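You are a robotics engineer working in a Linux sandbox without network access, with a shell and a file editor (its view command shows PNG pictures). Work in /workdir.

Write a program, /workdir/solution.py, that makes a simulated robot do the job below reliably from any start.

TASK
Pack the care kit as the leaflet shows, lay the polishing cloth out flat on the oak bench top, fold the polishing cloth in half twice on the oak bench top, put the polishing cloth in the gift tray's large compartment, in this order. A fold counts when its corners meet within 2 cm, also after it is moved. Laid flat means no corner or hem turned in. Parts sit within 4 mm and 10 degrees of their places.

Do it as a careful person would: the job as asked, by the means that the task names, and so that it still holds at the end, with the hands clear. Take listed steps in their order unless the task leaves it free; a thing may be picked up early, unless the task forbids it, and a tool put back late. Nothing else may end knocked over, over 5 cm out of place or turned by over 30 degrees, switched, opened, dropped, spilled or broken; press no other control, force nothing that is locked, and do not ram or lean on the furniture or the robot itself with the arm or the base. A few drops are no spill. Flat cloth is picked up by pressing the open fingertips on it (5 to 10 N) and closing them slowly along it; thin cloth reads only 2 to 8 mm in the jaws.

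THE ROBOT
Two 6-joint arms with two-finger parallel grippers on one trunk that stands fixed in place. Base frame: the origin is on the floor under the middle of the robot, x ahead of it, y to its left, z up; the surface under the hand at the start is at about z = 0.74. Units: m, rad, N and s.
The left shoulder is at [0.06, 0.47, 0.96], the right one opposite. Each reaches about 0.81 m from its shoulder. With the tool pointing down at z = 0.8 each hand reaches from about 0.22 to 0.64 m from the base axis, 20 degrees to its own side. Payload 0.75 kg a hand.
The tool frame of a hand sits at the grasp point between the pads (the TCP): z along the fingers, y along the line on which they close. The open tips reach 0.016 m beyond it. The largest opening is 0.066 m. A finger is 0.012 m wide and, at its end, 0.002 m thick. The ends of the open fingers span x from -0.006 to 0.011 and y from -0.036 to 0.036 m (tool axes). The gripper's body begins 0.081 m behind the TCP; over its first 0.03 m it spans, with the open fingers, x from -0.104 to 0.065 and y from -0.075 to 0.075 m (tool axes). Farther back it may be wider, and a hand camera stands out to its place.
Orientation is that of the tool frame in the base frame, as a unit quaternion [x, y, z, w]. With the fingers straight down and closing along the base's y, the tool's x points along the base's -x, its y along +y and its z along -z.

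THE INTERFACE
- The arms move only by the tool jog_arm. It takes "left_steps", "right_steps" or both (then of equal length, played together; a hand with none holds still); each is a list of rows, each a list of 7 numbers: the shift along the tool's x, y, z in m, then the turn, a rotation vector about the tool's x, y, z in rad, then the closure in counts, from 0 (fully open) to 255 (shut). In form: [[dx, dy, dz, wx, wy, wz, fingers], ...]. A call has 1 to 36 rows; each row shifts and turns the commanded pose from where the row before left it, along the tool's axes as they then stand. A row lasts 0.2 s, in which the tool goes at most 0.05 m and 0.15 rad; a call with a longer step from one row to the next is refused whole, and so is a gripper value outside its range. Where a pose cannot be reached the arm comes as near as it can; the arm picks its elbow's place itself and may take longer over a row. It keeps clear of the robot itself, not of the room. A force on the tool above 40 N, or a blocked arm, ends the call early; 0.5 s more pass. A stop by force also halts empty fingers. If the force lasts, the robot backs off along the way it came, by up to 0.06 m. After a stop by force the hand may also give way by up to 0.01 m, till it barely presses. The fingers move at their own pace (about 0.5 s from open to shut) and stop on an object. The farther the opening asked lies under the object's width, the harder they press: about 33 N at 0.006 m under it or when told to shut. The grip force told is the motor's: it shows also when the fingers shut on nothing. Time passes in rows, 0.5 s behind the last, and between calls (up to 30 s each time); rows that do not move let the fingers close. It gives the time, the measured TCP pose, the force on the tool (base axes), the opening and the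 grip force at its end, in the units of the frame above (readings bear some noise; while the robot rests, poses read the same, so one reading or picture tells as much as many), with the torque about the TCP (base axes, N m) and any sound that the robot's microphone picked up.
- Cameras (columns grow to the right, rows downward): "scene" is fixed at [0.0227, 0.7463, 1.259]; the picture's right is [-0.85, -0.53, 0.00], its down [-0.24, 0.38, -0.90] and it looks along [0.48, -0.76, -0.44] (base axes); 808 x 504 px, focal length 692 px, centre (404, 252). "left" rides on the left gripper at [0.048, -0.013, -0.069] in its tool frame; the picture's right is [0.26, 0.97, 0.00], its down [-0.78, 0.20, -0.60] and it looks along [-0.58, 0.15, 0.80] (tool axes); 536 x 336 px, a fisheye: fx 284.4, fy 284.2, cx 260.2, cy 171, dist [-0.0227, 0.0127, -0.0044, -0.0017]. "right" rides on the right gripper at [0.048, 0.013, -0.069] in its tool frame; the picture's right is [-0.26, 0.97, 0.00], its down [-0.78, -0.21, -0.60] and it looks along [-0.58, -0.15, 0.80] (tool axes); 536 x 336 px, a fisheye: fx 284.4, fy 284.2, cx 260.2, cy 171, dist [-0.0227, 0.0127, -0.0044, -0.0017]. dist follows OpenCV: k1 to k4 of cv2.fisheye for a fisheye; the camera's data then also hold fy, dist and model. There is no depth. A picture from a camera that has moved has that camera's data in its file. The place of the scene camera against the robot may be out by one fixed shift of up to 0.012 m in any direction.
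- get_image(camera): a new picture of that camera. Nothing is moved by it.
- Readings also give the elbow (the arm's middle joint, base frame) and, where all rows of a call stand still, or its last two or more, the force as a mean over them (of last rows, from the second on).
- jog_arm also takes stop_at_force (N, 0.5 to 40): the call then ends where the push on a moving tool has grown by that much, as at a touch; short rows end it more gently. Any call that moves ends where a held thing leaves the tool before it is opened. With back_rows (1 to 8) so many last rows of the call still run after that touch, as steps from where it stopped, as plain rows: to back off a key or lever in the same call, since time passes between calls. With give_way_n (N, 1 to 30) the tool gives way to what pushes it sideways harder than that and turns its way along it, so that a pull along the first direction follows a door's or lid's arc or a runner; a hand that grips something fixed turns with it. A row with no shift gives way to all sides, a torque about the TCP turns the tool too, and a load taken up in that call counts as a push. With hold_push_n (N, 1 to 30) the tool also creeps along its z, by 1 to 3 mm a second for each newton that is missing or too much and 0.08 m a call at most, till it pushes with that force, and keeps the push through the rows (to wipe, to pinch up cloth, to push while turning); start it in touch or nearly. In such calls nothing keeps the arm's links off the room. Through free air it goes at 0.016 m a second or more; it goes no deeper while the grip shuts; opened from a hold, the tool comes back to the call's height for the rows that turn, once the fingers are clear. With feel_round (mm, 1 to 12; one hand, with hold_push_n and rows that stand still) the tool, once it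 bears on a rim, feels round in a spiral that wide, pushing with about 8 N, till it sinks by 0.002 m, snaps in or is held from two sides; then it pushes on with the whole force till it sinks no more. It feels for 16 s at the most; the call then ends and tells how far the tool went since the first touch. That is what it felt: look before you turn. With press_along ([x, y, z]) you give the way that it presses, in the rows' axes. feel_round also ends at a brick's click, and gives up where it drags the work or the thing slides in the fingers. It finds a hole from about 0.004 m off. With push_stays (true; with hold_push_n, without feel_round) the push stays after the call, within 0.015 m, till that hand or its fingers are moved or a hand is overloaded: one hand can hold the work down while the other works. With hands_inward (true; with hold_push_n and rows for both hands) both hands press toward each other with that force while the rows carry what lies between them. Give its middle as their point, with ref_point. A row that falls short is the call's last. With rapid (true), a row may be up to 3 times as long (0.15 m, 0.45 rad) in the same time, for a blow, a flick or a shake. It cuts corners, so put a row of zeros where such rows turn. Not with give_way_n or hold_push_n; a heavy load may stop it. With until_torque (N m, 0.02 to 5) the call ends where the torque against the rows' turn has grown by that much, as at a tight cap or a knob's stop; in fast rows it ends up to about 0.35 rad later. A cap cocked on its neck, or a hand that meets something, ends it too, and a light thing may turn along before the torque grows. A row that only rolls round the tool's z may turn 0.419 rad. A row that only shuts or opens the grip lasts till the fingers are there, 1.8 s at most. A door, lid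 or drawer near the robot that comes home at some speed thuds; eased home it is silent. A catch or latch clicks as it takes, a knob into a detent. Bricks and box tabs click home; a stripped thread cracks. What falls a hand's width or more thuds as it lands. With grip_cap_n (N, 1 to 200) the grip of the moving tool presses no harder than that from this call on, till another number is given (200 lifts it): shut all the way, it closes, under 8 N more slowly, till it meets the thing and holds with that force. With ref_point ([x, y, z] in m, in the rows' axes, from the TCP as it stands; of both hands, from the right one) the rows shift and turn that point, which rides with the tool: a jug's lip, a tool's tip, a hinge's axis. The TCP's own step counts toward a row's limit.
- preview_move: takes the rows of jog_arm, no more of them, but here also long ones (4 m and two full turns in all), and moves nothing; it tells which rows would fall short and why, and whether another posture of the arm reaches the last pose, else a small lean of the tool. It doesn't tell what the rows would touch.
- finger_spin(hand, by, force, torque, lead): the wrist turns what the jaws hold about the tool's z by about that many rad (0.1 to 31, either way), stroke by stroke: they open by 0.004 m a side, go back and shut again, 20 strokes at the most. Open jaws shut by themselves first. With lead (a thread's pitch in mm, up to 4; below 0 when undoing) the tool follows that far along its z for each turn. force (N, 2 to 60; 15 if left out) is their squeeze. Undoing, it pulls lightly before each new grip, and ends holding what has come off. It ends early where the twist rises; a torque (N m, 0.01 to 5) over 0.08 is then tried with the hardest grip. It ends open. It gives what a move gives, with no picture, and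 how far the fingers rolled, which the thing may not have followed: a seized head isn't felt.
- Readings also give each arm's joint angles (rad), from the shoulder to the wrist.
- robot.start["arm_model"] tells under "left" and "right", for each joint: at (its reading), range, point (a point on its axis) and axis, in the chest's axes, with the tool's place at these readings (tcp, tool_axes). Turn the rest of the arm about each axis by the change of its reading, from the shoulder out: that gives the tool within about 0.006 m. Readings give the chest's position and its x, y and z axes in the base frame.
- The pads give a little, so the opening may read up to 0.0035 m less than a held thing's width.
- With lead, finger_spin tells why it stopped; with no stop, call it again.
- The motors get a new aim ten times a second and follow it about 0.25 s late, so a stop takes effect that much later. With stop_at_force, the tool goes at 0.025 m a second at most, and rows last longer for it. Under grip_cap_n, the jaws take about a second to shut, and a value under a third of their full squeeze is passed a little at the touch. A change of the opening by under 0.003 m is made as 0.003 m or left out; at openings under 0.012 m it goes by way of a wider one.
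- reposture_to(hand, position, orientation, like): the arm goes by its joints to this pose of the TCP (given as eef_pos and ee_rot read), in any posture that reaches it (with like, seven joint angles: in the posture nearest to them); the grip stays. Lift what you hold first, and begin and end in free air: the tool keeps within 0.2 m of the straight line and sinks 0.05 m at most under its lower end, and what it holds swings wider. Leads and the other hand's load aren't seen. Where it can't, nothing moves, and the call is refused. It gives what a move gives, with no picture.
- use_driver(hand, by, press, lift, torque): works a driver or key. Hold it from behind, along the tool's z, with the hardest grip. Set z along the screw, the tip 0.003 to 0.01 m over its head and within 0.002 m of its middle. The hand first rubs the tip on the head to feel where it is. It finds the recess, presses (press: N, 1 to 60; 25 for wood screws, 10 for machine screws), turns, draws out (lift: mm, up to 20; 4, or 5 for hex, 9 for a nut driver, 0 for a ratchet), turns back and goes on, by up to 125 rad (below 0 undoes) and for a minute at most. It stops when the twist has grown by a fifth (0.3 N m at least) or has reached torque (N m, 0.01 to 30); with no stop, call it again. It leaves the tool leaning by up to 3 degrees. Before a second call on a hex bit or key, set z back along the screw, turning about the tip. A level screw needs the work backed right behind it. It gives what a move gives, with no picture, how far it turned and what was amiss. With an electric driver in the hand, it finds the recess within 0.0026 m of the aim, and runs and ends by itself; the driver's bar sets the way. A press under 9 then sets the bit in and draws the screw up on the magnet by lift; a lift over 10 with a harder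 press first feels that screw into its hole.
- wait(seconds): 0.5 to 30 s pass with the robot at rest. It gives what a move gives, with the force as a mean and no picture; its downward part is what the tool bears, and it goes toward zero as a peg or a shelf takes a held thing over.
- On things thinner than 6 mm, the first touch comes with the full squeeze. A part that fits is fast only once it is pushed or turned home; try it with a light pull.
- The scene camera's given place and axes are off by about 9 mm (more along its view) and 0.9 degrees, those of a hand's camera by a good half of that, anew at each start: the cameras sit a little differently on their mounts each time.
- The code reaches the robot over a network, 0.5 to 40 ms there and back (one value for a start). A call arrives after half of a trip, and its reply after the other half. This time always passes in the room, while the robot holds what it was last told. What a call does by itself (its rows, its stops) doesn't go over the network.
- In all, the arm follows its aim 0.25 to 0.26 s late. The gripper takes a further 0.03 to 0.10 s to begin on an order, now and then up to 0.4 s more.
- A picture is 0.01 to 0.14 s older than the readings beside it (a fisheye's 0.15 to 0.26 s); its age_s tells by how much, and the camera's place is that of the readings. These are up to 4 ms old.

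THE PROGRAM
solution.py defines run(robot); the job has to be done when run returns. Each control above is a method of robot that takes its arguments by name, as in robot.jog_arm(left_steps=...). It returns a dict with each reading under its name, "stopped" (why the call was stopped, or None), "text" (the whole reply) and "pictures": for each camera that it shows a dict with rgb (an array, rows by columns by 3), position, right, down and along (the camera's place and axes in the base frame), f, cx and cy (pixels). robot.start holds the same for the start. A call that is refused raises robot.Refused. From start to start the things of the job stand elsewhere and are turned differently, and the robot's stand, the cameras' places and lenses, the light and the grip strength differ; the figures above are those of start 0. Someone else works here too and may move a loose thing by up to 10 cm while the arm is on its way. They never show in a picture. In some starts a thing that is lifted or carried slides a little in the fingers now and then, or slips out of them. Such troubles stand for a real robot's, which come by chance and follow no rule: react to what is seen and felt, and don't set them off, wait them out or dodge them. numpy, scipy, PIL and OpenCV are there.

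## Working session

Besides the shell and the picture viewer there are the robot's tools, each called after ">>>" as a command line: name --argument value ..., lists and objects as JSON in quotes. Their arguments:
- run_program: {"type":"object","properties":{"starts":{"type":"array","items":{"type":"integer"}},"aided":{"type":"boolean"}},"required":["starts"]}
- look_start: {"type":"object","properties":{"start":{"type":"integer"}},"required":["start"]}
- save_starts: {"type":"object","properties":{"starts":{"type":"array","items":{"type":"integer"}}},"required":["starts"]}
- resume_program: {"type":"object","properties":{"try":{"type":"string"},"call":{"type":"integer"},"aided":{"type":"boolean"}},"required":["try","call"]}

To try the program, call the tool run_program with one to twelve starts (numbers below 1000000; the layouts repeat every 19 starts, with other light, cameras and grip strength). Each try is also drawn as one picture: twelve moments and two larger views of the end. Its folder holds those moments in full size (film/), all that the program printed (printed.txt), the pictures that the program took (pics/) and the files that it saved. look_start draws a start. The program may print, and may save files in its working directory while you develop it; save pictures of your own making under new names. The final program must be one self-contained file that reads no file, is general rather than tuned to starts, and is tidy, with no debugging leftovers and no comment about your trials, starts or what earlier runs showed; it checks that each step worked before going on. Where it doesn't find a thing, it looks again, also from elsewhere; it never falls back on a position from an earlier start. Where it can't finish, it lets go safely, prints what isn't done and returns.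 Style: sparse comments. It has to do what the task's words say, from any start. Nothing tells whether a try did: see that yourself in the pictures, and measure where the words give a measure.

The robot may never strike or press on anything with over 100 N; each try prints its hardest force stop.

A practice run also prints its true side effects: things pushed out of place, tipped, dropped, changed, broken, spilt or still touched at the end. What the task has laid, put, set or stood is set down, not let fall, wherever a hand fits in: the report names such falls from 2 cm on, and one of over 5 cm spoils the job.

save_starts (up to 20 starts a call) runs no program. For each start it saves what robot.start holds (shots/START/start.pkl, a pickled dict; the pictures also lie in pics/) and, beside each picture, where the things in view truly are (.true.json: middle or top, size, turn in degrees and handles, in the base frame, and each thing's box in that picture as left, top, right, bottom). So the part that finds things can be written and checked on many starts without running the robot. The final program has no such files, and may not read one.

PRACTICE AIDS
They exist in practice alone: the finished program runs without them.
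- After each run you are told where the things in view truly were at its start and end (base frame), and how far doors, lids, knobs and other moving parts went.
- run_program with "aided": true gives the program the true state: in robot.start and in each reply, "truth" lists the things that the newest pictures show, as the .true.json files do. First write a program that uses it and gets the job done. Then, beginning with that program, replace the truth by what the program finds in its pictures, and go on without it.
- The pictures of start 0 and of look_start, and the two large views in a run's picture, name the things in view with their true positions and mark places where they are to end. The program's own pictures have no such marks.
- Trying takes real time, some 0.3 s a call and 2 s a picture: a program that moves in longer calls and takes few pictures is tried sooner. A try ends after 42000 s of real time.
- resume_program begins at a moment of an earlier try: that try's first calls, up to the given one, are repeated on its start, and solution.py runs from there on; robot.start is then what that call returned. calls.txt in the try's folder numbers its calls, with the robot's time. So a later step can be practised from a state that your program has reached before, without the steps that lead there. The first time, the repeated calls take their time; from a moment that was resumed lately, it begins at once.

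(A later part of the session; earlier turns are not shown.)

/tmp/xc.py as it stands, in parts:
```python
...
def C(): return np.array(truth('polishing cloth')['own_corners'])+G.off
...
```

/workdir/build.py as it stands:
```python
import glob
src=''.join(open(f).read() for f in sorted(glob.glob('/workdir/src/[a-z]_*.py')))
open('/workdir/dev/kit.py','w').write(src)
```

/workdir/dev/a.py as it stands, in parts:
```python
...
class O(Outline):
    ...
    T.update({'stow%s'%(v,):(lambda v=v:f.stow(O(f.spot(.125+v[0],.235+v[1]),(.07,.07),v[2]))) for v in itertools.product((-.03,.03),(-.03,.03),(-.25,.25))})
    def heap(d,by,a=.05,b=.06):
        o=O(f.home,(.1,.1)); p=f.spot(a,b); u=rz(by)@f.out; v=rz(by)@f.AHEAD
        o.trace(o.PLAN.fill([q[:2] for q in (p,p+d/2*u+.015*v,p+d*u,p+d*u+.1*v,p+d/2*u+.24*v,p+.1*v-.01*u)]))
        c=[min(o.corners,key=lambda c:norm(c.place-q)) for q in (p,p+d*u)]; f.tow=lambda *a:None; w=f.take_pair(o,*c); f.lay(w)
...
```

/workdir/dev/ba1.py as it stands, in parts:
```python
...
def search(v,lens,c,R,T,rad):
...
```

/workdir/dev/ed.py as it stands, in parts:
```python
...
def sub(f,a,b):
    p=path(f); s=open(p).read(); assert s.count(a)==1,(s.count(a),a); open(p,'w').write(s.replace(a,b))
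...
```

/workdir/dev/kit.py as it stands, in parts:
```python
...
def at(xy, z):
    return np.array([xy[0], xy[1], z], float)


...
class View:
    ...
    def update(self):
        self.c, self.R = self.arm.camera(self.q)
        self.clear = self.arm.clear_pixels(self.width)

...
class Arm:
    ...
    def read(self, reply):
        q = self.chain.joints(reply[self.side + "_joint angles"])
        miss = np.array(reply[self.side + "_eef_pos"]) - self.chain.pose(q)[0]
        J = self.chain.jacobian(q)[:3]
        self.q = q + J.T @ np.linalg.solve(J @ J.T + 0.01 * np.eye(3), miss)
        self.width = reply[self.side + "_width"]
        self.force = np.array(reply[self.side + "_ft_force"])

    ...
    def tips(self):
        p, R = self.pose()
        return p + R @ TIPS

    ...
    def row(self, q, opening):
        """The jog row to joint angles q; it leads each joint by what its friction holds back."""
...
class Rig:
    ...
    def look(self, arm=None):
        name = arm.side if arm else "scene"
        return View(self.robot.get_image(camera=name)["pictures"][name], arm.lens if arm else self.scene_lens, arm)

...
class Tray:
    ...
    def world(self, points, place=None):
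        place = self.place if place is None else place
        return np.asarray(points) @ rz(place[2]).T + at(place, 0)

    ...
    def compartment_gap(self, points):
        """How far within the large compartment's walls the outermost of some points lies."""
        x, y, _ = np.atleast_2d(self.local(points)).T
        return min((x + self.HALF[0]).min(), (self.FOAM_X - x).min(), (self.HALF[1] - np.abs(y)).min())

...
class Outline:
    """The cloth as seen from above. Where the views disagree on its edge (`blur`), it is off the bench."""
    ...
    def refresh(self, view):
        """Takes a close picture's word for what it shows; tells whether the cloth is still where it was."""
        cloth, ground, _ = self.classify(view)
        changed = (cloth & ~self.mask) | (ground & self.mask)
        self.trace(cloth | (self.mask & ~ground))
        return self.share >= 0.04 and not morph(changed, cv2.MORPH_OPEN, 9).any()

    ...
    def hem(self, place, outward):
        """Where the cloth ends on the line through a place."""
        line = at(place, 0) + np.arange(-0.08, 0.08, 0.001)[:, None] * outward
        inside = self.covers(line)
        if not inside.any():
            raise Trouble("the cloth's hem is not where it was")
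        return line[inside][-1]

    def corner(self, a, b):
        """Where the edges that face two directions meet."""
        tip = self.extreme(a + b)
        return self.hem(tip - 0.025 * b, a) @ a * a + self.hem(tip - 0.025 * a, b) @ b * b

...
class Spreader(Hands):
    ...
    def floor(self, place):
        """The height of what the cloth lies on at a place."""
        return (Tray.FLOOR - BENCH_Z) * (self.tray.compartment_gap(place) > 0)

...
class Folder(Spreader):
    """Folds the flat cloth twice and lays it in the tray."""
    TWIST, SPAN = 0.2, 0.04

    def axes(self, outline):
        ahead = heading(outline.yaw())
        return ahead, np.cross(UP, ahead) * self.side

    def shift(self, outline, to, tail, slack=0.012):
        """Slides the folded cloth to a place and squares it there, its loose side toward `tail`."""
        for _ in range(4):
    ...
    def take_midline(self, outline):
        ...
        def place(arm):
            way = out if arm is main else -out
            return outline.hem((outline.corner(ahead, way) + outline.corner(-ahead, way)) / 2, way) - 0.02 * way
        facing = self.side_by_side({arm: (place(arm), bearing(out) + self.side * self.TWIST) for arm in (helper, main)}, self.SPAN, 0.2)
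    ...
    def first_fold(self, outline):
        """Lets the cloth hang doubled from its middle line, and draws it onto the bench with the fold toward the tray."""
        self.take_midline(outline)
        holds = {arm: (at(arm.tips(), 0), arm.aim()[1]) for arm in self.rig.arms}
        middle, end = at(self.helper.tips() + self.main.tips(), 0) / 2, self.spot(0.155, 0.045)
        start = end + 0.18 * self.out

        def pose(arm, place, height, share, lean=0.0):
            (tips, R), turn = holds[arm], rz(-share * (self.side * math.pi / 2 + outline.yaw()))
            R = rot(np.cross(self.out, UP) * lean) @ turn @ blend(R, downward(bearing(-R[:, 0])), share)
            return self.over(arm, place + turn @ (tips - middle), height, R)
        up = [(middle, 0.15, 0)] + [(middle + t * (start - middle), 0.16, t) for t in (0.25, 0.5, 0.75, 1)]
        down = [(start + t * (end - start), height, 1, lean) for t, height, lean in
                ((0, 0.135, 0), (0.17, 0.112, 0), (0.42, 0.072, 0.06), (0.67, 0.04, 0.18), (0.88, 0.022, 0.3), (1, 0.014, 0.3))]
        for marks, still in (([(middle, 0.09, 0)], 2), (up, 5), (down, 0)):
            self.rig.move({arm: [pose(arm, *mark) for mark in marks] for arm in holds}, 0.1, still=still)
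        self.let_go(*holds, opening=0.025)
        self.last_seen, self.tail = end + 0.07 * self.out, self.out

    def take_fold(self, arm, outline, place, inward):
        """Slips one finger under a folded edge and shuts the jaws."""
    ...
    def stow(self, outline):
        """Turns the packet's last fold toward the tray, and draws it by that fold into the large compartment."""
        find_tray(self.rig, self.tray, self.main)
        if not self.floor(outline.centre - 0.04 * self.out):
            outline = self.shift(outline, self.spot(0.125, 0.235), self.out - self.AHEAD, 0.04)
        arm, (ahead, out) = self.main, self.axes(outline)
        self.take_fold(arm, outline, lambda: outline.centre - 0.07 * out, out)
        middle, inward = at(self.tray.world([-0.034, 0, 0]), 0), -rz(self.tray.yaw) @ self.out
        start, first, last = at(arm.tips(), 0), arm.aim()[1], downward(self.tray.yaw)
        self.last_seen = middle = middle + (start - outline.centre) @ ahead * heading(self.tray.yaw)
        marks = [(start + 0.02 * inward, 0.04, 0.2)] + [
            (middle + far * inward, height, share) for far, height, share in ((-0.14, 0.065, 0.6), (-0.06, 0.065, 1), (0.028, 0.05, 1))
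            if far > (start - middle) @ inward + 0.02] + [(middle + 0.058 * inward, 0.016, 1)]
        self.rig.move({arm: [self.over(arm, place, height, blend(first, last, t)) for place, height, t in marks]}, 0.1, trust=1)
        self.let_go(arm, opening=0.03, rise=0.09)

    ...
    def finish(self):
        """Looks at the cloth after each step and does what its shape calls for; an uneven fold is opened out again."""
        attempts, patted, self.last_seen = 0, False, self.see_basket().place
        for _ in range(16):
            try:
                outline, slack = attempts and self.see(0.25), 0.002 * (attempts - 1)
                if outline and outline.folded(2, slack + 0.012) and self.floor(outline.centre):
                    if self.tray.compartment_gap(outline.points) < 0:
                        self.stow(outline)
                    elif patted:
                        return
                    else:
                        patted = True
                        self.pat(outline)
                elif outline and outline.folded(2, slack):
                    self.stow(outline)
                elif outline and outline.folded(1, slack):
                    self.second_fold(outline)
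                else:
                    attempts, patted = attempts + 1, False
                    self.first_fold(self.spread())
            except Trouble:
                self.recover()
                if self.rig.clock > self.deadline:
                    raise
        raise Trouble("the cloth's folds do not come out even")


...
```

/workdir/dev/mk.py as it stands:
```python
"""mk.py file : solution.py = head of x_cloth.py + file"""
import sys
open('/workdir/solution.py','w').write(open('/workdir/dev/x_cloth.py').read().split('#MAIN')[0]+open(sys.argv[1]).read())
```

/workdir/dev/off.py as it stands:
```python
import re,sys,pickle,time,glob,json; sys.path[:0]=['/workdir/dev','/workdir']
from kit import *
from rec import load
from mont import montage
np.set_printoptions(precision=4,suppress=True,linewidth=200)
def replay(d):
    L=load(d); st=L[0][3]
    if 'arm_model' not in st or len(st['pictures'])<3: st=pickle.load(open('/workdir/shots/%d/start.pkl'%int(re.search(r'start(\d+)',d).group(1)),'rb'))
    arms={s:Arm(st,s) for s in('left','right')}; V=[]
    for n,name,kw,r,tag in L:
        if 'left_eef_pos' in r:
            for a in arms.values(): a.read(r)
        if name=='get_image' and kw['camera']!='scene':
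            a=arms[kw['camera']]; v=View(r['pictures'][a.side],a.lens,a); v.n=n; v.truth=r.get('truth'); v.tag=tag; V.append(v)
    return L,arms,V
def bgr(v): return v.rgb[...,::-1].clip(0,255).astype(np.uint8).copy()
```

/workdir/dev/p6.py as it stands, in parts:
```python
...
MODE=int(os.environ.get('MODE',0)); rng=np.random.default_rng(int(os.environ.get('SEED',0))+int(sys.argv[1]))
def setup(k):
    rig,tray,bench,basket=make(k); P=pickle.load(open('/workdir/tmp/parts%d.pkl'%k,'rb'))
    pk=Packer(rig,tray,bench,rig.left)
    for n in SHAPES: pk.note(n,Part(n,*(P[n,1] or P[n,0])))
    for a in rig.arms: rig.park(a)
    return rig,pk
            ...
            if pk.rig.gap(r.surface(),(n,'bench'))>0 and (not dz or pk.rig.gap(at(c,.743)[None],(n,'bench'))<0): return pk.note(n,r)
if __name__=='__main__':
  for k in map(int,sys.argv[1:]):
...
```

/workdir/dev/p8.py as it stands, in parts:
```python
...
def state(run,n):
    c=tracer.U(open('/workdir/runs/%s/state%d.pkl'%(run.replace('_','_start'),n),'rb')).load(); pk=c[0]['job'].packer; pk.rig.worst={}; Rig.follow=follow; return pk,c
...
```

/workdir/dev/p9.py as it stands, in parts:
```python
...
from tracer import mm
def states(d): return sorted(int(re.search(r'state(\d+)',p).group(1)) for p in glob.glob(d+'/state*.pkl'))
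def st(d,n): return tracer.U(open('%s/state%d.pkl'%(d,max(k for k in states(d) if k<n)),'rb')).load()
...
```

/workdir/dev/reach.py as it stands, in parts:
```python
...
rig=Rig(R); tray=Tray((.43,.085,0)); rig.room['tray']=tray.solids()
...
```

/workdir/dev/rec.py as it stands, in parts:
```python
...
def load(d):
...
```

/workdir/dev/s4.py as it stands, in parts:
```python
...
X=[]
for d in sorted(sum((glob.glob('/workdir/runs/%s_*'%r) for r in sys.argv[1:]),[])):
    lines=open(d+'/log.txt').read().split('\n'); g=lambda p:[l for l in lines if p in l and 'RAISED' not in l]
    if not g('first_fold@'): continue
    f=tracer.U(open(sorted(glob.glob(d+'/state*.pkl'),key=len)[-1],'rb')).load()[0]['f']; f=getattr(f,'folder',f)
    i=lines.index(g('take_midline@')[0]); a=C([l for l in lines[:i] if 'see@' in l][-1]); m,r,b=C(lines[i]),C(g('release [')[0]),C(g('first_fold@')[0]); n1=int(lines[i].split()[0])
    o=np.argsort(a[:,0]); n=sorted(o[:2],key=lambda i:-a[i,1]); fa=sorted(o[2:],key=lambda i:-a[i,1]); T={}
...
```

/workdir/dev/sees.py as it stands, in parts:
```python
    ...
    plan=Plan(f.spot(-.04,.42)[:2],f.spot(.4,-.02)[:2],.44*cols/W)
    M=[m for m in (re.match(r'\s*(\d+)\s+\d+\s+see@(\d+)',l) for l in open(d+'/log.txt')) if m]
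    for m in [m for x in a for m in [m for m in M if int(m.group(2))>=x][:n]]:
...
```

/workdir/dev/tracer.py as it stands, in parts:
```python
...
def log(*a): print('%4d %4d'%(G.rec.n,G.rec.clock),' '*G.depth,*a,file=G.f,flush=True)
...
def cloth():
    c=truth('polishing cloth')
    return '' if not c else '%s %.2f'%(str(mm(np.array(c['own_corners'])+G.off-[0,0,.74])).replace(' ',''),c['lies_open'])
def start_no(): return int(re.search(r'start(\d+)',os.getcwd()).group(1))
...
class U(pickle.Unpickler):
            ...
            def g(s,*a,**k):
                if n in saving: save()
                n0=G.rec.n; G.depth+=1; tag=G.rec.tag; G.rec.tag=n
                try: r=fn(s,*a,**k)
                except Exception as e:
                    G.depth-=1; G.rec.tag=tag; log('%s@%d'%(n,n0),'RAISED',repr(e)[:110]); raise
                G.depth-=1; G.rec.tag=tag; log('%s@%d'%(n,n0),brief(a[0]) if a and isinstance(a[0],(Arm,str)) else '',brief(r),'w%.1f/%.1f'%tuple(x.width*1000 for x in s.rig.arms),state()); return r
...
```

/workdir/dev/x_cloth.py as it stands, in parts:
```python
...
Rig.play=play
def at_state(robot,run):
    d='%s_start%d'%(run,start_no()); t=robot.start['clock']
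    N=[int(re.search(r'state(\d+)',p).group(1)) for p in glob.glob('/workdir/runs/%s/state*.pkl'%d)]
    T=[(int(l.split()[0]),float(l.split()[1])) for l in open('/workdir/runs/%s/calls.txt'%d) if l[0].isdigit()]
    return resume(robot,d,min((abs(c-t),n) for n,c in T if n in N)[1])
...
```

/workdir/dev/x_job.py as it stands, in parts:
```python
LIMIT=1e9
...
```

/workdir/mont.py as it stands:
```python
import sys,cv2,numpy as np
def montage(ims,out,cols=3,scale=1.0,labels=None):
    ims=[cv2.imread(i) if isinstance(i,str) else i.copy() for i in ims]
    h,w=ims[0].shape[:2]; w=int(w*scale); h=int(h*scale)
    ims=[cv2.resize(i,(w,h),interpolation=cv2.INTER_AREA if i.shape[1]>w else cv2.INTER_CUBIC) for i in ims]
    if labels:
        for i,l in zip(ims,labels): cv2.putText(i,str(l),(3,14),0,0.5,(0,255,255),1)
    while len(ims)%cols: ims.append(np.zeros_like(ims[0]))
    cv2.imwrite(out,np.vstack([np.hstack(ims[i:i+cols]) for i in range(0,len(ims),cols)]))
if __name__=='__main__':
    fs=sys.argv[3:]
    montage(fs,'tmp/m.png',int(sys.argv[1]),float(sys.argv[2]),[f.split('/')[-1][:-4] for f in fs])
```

View /workdir/tmp/m.png

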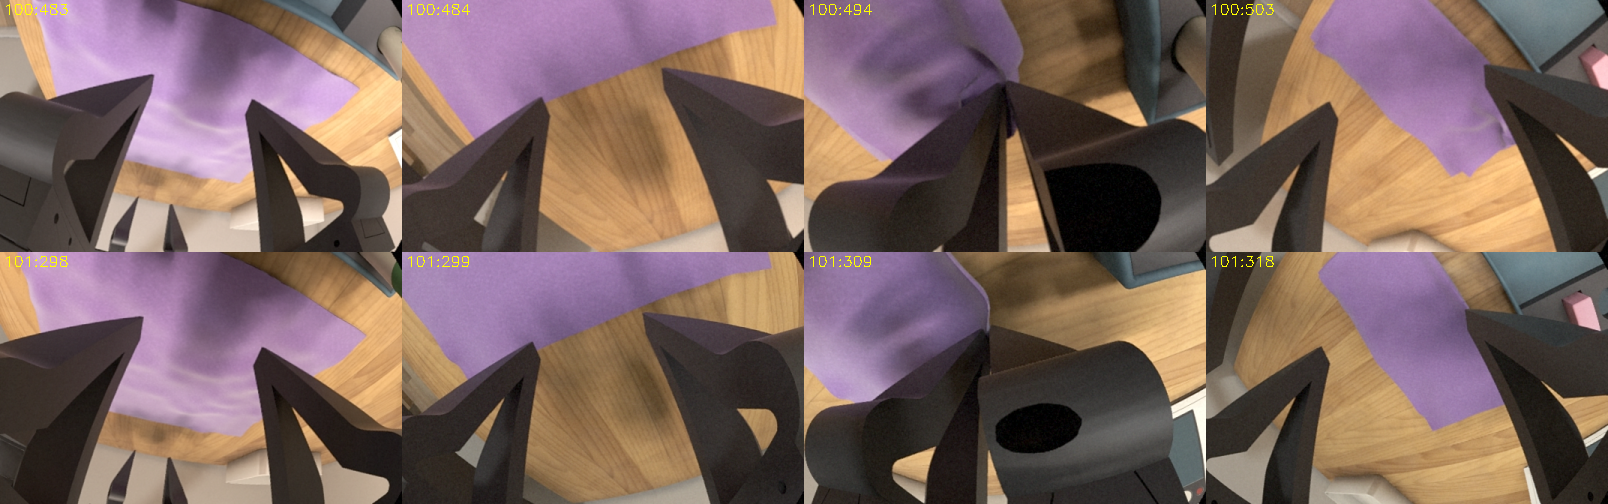

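```bash
cd /workdir/dev; cat > s9.py <<'EOF'
from off import *
import tracer
from tracer import mm
def last(d):
    c=tracer.U(open(max(glob.glob(d+'/state*.pkl'),key=lambda p:int(re.search(r'state(\d+)',p).group(1))),'rb')).load(); f=c[0]['f']; return getattr(f,'folder',f),c[1]
def corners(r,off):
    t=[t for t in r.get('truth') or [] if t['name']=='polishing cloth']; return (np.array(t[0]['own_corners'])+off-[0,0,.74])*1000 if t else None
if __name__=='__main__':
  print('per hand: miss at touch (own frame), drift in gather | asym at 2cm, 9cm (x, z), hanging, final')
  for d in sorted(sum((glob.glob('/workdir/runs/%s_*'%r) for r in sys.argv[1:]),[])):
    lines=open(d+'/log.txt').read().split('\n'); g=lambda p:[l for l in lines if p in l and 'RAISED' not in l]
    if not g('first_fold@'): continue
    f,off=last(d); i=lines.index(g('take_midline@')[0]); n1=int(lines[i].split()[0]); n0=int(re.search(r'see@(\d+)',[l for l in lines[:i] if 'see@' in l][-1]).group(1))
    L,arms,V=replay(d)
    for x in f.rig.arms: arms[x.side].errors=x.errors
    vs=[v for v in V if n0<v.n<n1]; [v.update() for v in vs]; o=Outline(vs[:-2]); ahead,out=f.axes(o); [o.refresh(v) for v in vs[-2:]]; T={}; C={}
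    for k,name,kw,rep,tag in L:
        if n1-7<=k<=n1+6 and 'left_eef_pos' in rep:
            for x in f.rig.arms: x.read(rep)
            T[k-n1]=[x.tips()*1000 for x in f.rig.arms]; C[k-n1]=corners(rep,off)
    a=C[-5]; q=np.argsort(a[:,0]); n=sorted(q[:2],key=lambda i:-a[i,1]); fa=sorted(q[2:],key=lambda i:-a[i,1]); row=[]
    for j,way in enumerate((-out,out)):
        mid=500*(o.corner(ahead,way)+o.corner(-ahead,way)); A=lambda k:(C[k][fa[j]]+C[k][n[j]]-2*T[k][j])@ahead; Z=lambda k:C[k][n[j],2]-C[k][fa[j],2]
        row.append([(T[-4][j]-mid)@ahead,(T[-1][j]-T[-4][j])@ahead,(1000*o.hem(mid/1000,way)-T[-4][j])@way,A(0),A(1),Z(1),Z(2),C[6][n[j],1]-C[6][fa[j],1]])
    print(d.split('/')[-1].replace('start','').ljust(8),*[' '.join('%3.0f'%v for v in x)+' |' for x in row])
EOF
python3 s9.py 109 111 112
```

```text
per hand: miss at touch (own frame), drift in gather | asym at 2cm, 9cm (x, z), hanging, final
109_0      1  -1  20  -1   2   3   3  -1 |  -1   2  20   5   1   3   5   6 |
109_1      3   3  22  -3  -6   0   3  -4 |   1   1  20   6   2   1   7   5 |
109_13     1   2  21  -9  -5  -7  -2   0 |  -0   2  19   7   3  -5   6   7 |
109_14     2   1  22  -2  -2   4   6   0 |  -0   2  19  -4  -4   1   5   4 |
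109_16     2   1  21  -8  -5 -15  -8  -4 |  -0   2  20  14  10   5   4   2 |
109_17     2  -0  21  -4  -4 -18  -7 -18 |   1   2  20  14  12   0  10   9 |
109_4      3   1  23  -4  -3  -5   0 -19 |   1   2  20   6  10  -7   5   3 |
109_5      2   4  22   5   2   1   3  -5 |   0   1  20   7   2   0   6   6 |
109_6      3   1  22  -4  -4  -1   6  -2 |  -1   2  18   2   9   3   5   1 |
109_8      0   5  20  -1   2   0   7  -3 |  -1   3  20   8  -1   0   6   5 |
111_0      2  -1  22  -1  -1   0   2  -4 |   1   3  19   3   1   3   6   6 |
111_10     1   4  20  -1   1  -2   3  -1 |  -1   1  19  15  11   0   3   1 |
111_11     3   2  20  -2  -3   0   3  -5 |  -2   1  20 -14  -5   0   4 -30 |
111_12     2   2  20  -1  -0  -3   4  -1 |  -1   3  19   3   1   2   6   2 |
111_13     1   1  21  -3   1  -1   3  -4 |  -1   2  20   6  -3   0   5   3 |
111_14     1   5  21  -6  -9   5   7  -1 |  -1   2  21  -2 -10   0   4   1 |
111_15     1   2  21   2   1   0   6  -3 |   0   2  20   6   1   0   2   2 |
111_16     1   3  22  -4  10   0  -4  -1 |   0   0  20  10   1   3   6   2 |
111_17     2   2  22   2  -2   0   7  -4 |  -1   4  19  12   4   0   7   6 |
111_3      2   2  20  -1  -1   4   9  -8 |  -2   2  20  12  10   0   7   4 |
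111_4      1   1  23  -1   0   0   2   0 |   1   0  20   4   1   1   3   5 |
111_7      2   4  21   6   9   0  14   0 |  -0   1  21  -9 -28   0 -17 -18 |
112_100    3   3  20  -6  -5   4   8  -3 |  -3   5  20  25   2   4  23  28 |
112_101    1   1  21  -2  -1   0   9  -2 |   0   1  20   0  -5   4   4   3 |
112_102    2   0  21  -8  -8   4   2  -6 |  -1   2  19  -2 -11   0   7   1 |
112_103    2   2  21  -7  -8   0   4  -4 |  -3   2  20   2  -5   2   5   5 |
112_104    2   4  20  10  11   1   7  -3 |  -0   3  19  14   8   3   4   0 |
112_105    3   3  21 -10  -7  10   9   3 |  -0   2  21   4  -2   3   6   6 |
```

```bash
cd /workdir/dev; cat > s10.py <<'EOF'
from s9 import *
for spec in sys.argv[1:]:
    run,j=spec.split(':'); j=int(j); d='/workdir/runs/'+run.replace('_','_start'); f,off=last(d)
    n1=int([l for l in open(d+'/log.txt') if 'take_midline@' in l and 'RAISED' not in l][0].split()[0]); T={};C={}
    for k,name,kw,rep,tag in load(d):
        if n1-7<=k<=n1+6 and 'left_eef_pos' in rep:
            for x in f.rig.arms: x.read(rep)
            T[k-n1]=[(x.tips()-[0,0,.74])*1000 for x in f.rig.arms]; C[k-n1]=corners(rep,off)
    a=C[-5]; q=np.argsort(a[:,0]); n=sorted(q[:2],key=lambda i:-a[i,1]); fa=sorted(q[2:],key=lambda i:-a[i,1])
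    print(spec,n[j],fa[j],*[str(((C[k][[n[j],fa[j]]]-T[k][j]*[1,1,0])).round().astype(int).tolist()).replace(' ','') for k in (-4,0,1,2,3)])
EOF
python3 s10.py 111_11:1 111_10:1 111_12:1 111_7:1 112_100:1 109_4:0 109_17:0 109_16:0 111_12:0 111_3:0
```

```text
111_11:1 3 0 [[-131,-25,3],[148,-23,1]] [[-121,-28,3],[108,-36,1]] [[-72,-34,1],[67,-34,1]] [[32,-4,40],[31,1,36]] [[29,-121,2],[35,-95,1]]
111_10:1 3 0 [[-128,-24,3],[151,-21,1]] [[-110,-27,4],[126,-26,1]] [[-62,-30,1],[74,-28,1]] [[24,-13,31],[23,10,28]] [[22,-121,5],[20,-121,1]]
111_12:1 3 0 [[-136,-18,7],[143,-25,1]] [[-115,-24,7],[118,-30,1]] [[-69,-27,3],[70,-29,1]] [[20,-19,30],[23,2,24]] [[23,-119,10],[24,-120,1]]
111_7:1 2 3 [[-126,-21,1],[137,-8,1]] [[-116,-20,1],[108,-14,1]] [[-75,-18,1],[47,-16,1]] [[16,-8,30],[13,10,47]] [[18,-119,1],[13,-101,1]]
112_100:1 3 0 [[-132,-17,9],[146,-27,1]] [[-88,-30,9],[111,-44,1]] [[-35,-31,5],[37,-41,1]] [[26,-30,54],[29,-14,31]] [[31,-92,11],[21,-120,1]]
109_4:0 2 1 [[-145,16,1],[132,13,7]] [[-125,8,1],[121,10,7]] [[-84,3,1],[81,5,6]] [[-15,-13,31],[-12,16,31]] [[-12,-123,3],[-7,-104,1]]
109_17:0 2 1 [[-137,19,2],[130,0,19]] [[-120,12,3],[115,2,19]] [[-79,5,1],[74,-2,19]] [[-16,-12,32],[-10,14,39]] [[-9,-125,15],[-4,-106,1]]
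109_16:0 2 1 [[-139,17,1],[130,2,20]] [[-122,7,1],[115,7,20]] [[-79,6,1],[73,6,16]] [[-12,-15,28],[-14,9,36]] [[-4,-123,3],[-14,-121,1]]
111_12:0 2 1 [[-139,16,9],[134,11,5]] [[-121,11,9],[119,10,6]] [[-82,6,1],[82,7,4]] [[-16,-7,30],[-20,4,26]] [[-15,-116,7],[-21,-117,1]]
111_3:0 2 1 [[-139,23,4],[139,8,1]] [[-124,16,5],[124,7,1]] [[-83,7,5],[83,2,1]] [[-17,-22,34],[-8,-14,25]] [[-16,-127,6],[-16,-119,1]]
```

```bash
cd /workdir/dev; python3 - <<'EOF'
from ed import *
sub('m','((0, 0.135, 0), (0.17, 0.112, 0), (0.42, 0.072, 0.06), (0.67, 0.04, 0.18), (0.88, 0.022, 0.3), (1, 0.014, 0.3))',
 '((0, 0.134, 0), (0.2, 0.122, 0), (0.38, 0.106, 0.03), (0.6, 0.072, 0.1), (0.78, 0.04, 0.2), (0.91, 0.022, 0.3), (1, 0.014, 0.3))')
sub('m','''        arm, (ahead, out) = self.main, self.axes(outline)
        self.take_fold(arm, outline, lambda: outline.centre - 0.07 * out, out)''','''        arm, (ahead, out) = self.helper if self.floor(outline.centre - 0.04 * self.out) else self.main, self.axes(outline)
        self.take_fold(arm, outline, lambda: outline.centre - 0.07 * out, out)''')
sub('m','[-0.034, 0, 0]','[-0.042, 0, 0]')
sub('m','self.tray.compartment_gap(outline.points) < 0:','self.tray.compartment_gap(outline.points) < -0.01:')
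sub('m','TWIST, SPAN = 0.2, 0.04','TWIST, SPAN, INSET = 0.2, 0.04, 0.02')
sub('m','/ 2, way) - 0.02 * way','/ 2, way) - (self.INSET if arm is main else 0.02) * way')
s=open('a.py').read()
s=s.replace("    def heap(","    T.update({'stowin%s'%(v,):(lambda v=v:f.stow(O(at(tray.world([-.035+v[0],v[1],0]),0),(.07,.07),v[2]))) for v in itertools.product((-.03,.03),(-.13,-.09,-.05),(-.2,.2))})\n    def heap(")
open('a.py','w').write(s)
s=open('x_cloth.py').read()
s=s.replace("def at_state(","""_tm=Folder.take_midline
def tm(s,o): _tm(s,o); s.rig.look(s.main); log('pinched')
Folder.take_midline=tm
def at_state(""")
open('x_cloth.py','w').write(s)
open('x_r.py','w').write('''
Folder.INSET=.013; LIMIT=520
@guarded
def run(robot):
    setup(robot).finish()
''')
EOF
python3 ../build.py; python3 a.py 'f1|stowin' | cut -c1-150; python3 mk.py x_r.py; python3 smoke.py 111_start3 | tail -1
```

```text
5 stowin(-0.03, -0.13, -0.2) {'tray': 0}
5 stowin(-0.03, -0.13, 0.2) {'tray': 0}
5 stowin(-0.03, -0.09, -0.2) {'tray': 0}
5 stowin(-0.03, -0.09, 0.2) {'tray': 0}
5 stowin(-0.03, -0.05, -0.2) {'tray': 0}
5 stowin(-0.03, -0.05, 0.2) {'tray': 0}
5 stowin(0.03, -0.13, -0.2) {'tray': 0}
5 stowin(0.03, -0.13, 0.2) {'tray': 0}
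5 stowin(0.03, -0.09, -0.2) {'tray': 0}
5 stowin(0.03, -0.09, 0.2) {'tray': 0}
5 stowin(0.03, -0.05, -0.2) {'tray': 0}
5 stowin(0.03, -0.05, 0.2) {'tray': 0}
14 stowin(-0.03, -0.13, -0.2) {'tray': 0}
14 stowin(-0.03, -0.13, 0.2) {'tray': 0}
14 stowin(-0.03, -0.09, -0.2) {'tray': 0}
14 stowin(-0.03, -0.09, 0.2) {'tray': 0}
14 stowin(-0.03, -0.05, -0.2) {'tray': 0}
14 stowin(-0.03, -0.05, 0.2) {'tray': 0}
14 stowin(0.03, -0.13, -0.2) {'tray': 0}
14 stowin(0.03, -0.13, 0.2) {'tray': 0}
14 stowin(0.03, -0.09, -0.2) {'tray': 0}
14 stowin(0.03, -0.09, 0.2) {'tray': 0}
14 stowin(0.03, -0.05, -0.2) {'tray': 0}
14 stowin(0.03, -0.05, 0.2) {'tray': 0}
  32  406  EXC SystemError('end of record') [('run', 57), ('finish', 2389), ('spread', 2152), ('draw_out', 1964), ('move_basket', 1939), ('see_basket', 1925), ('sweep', 9
```

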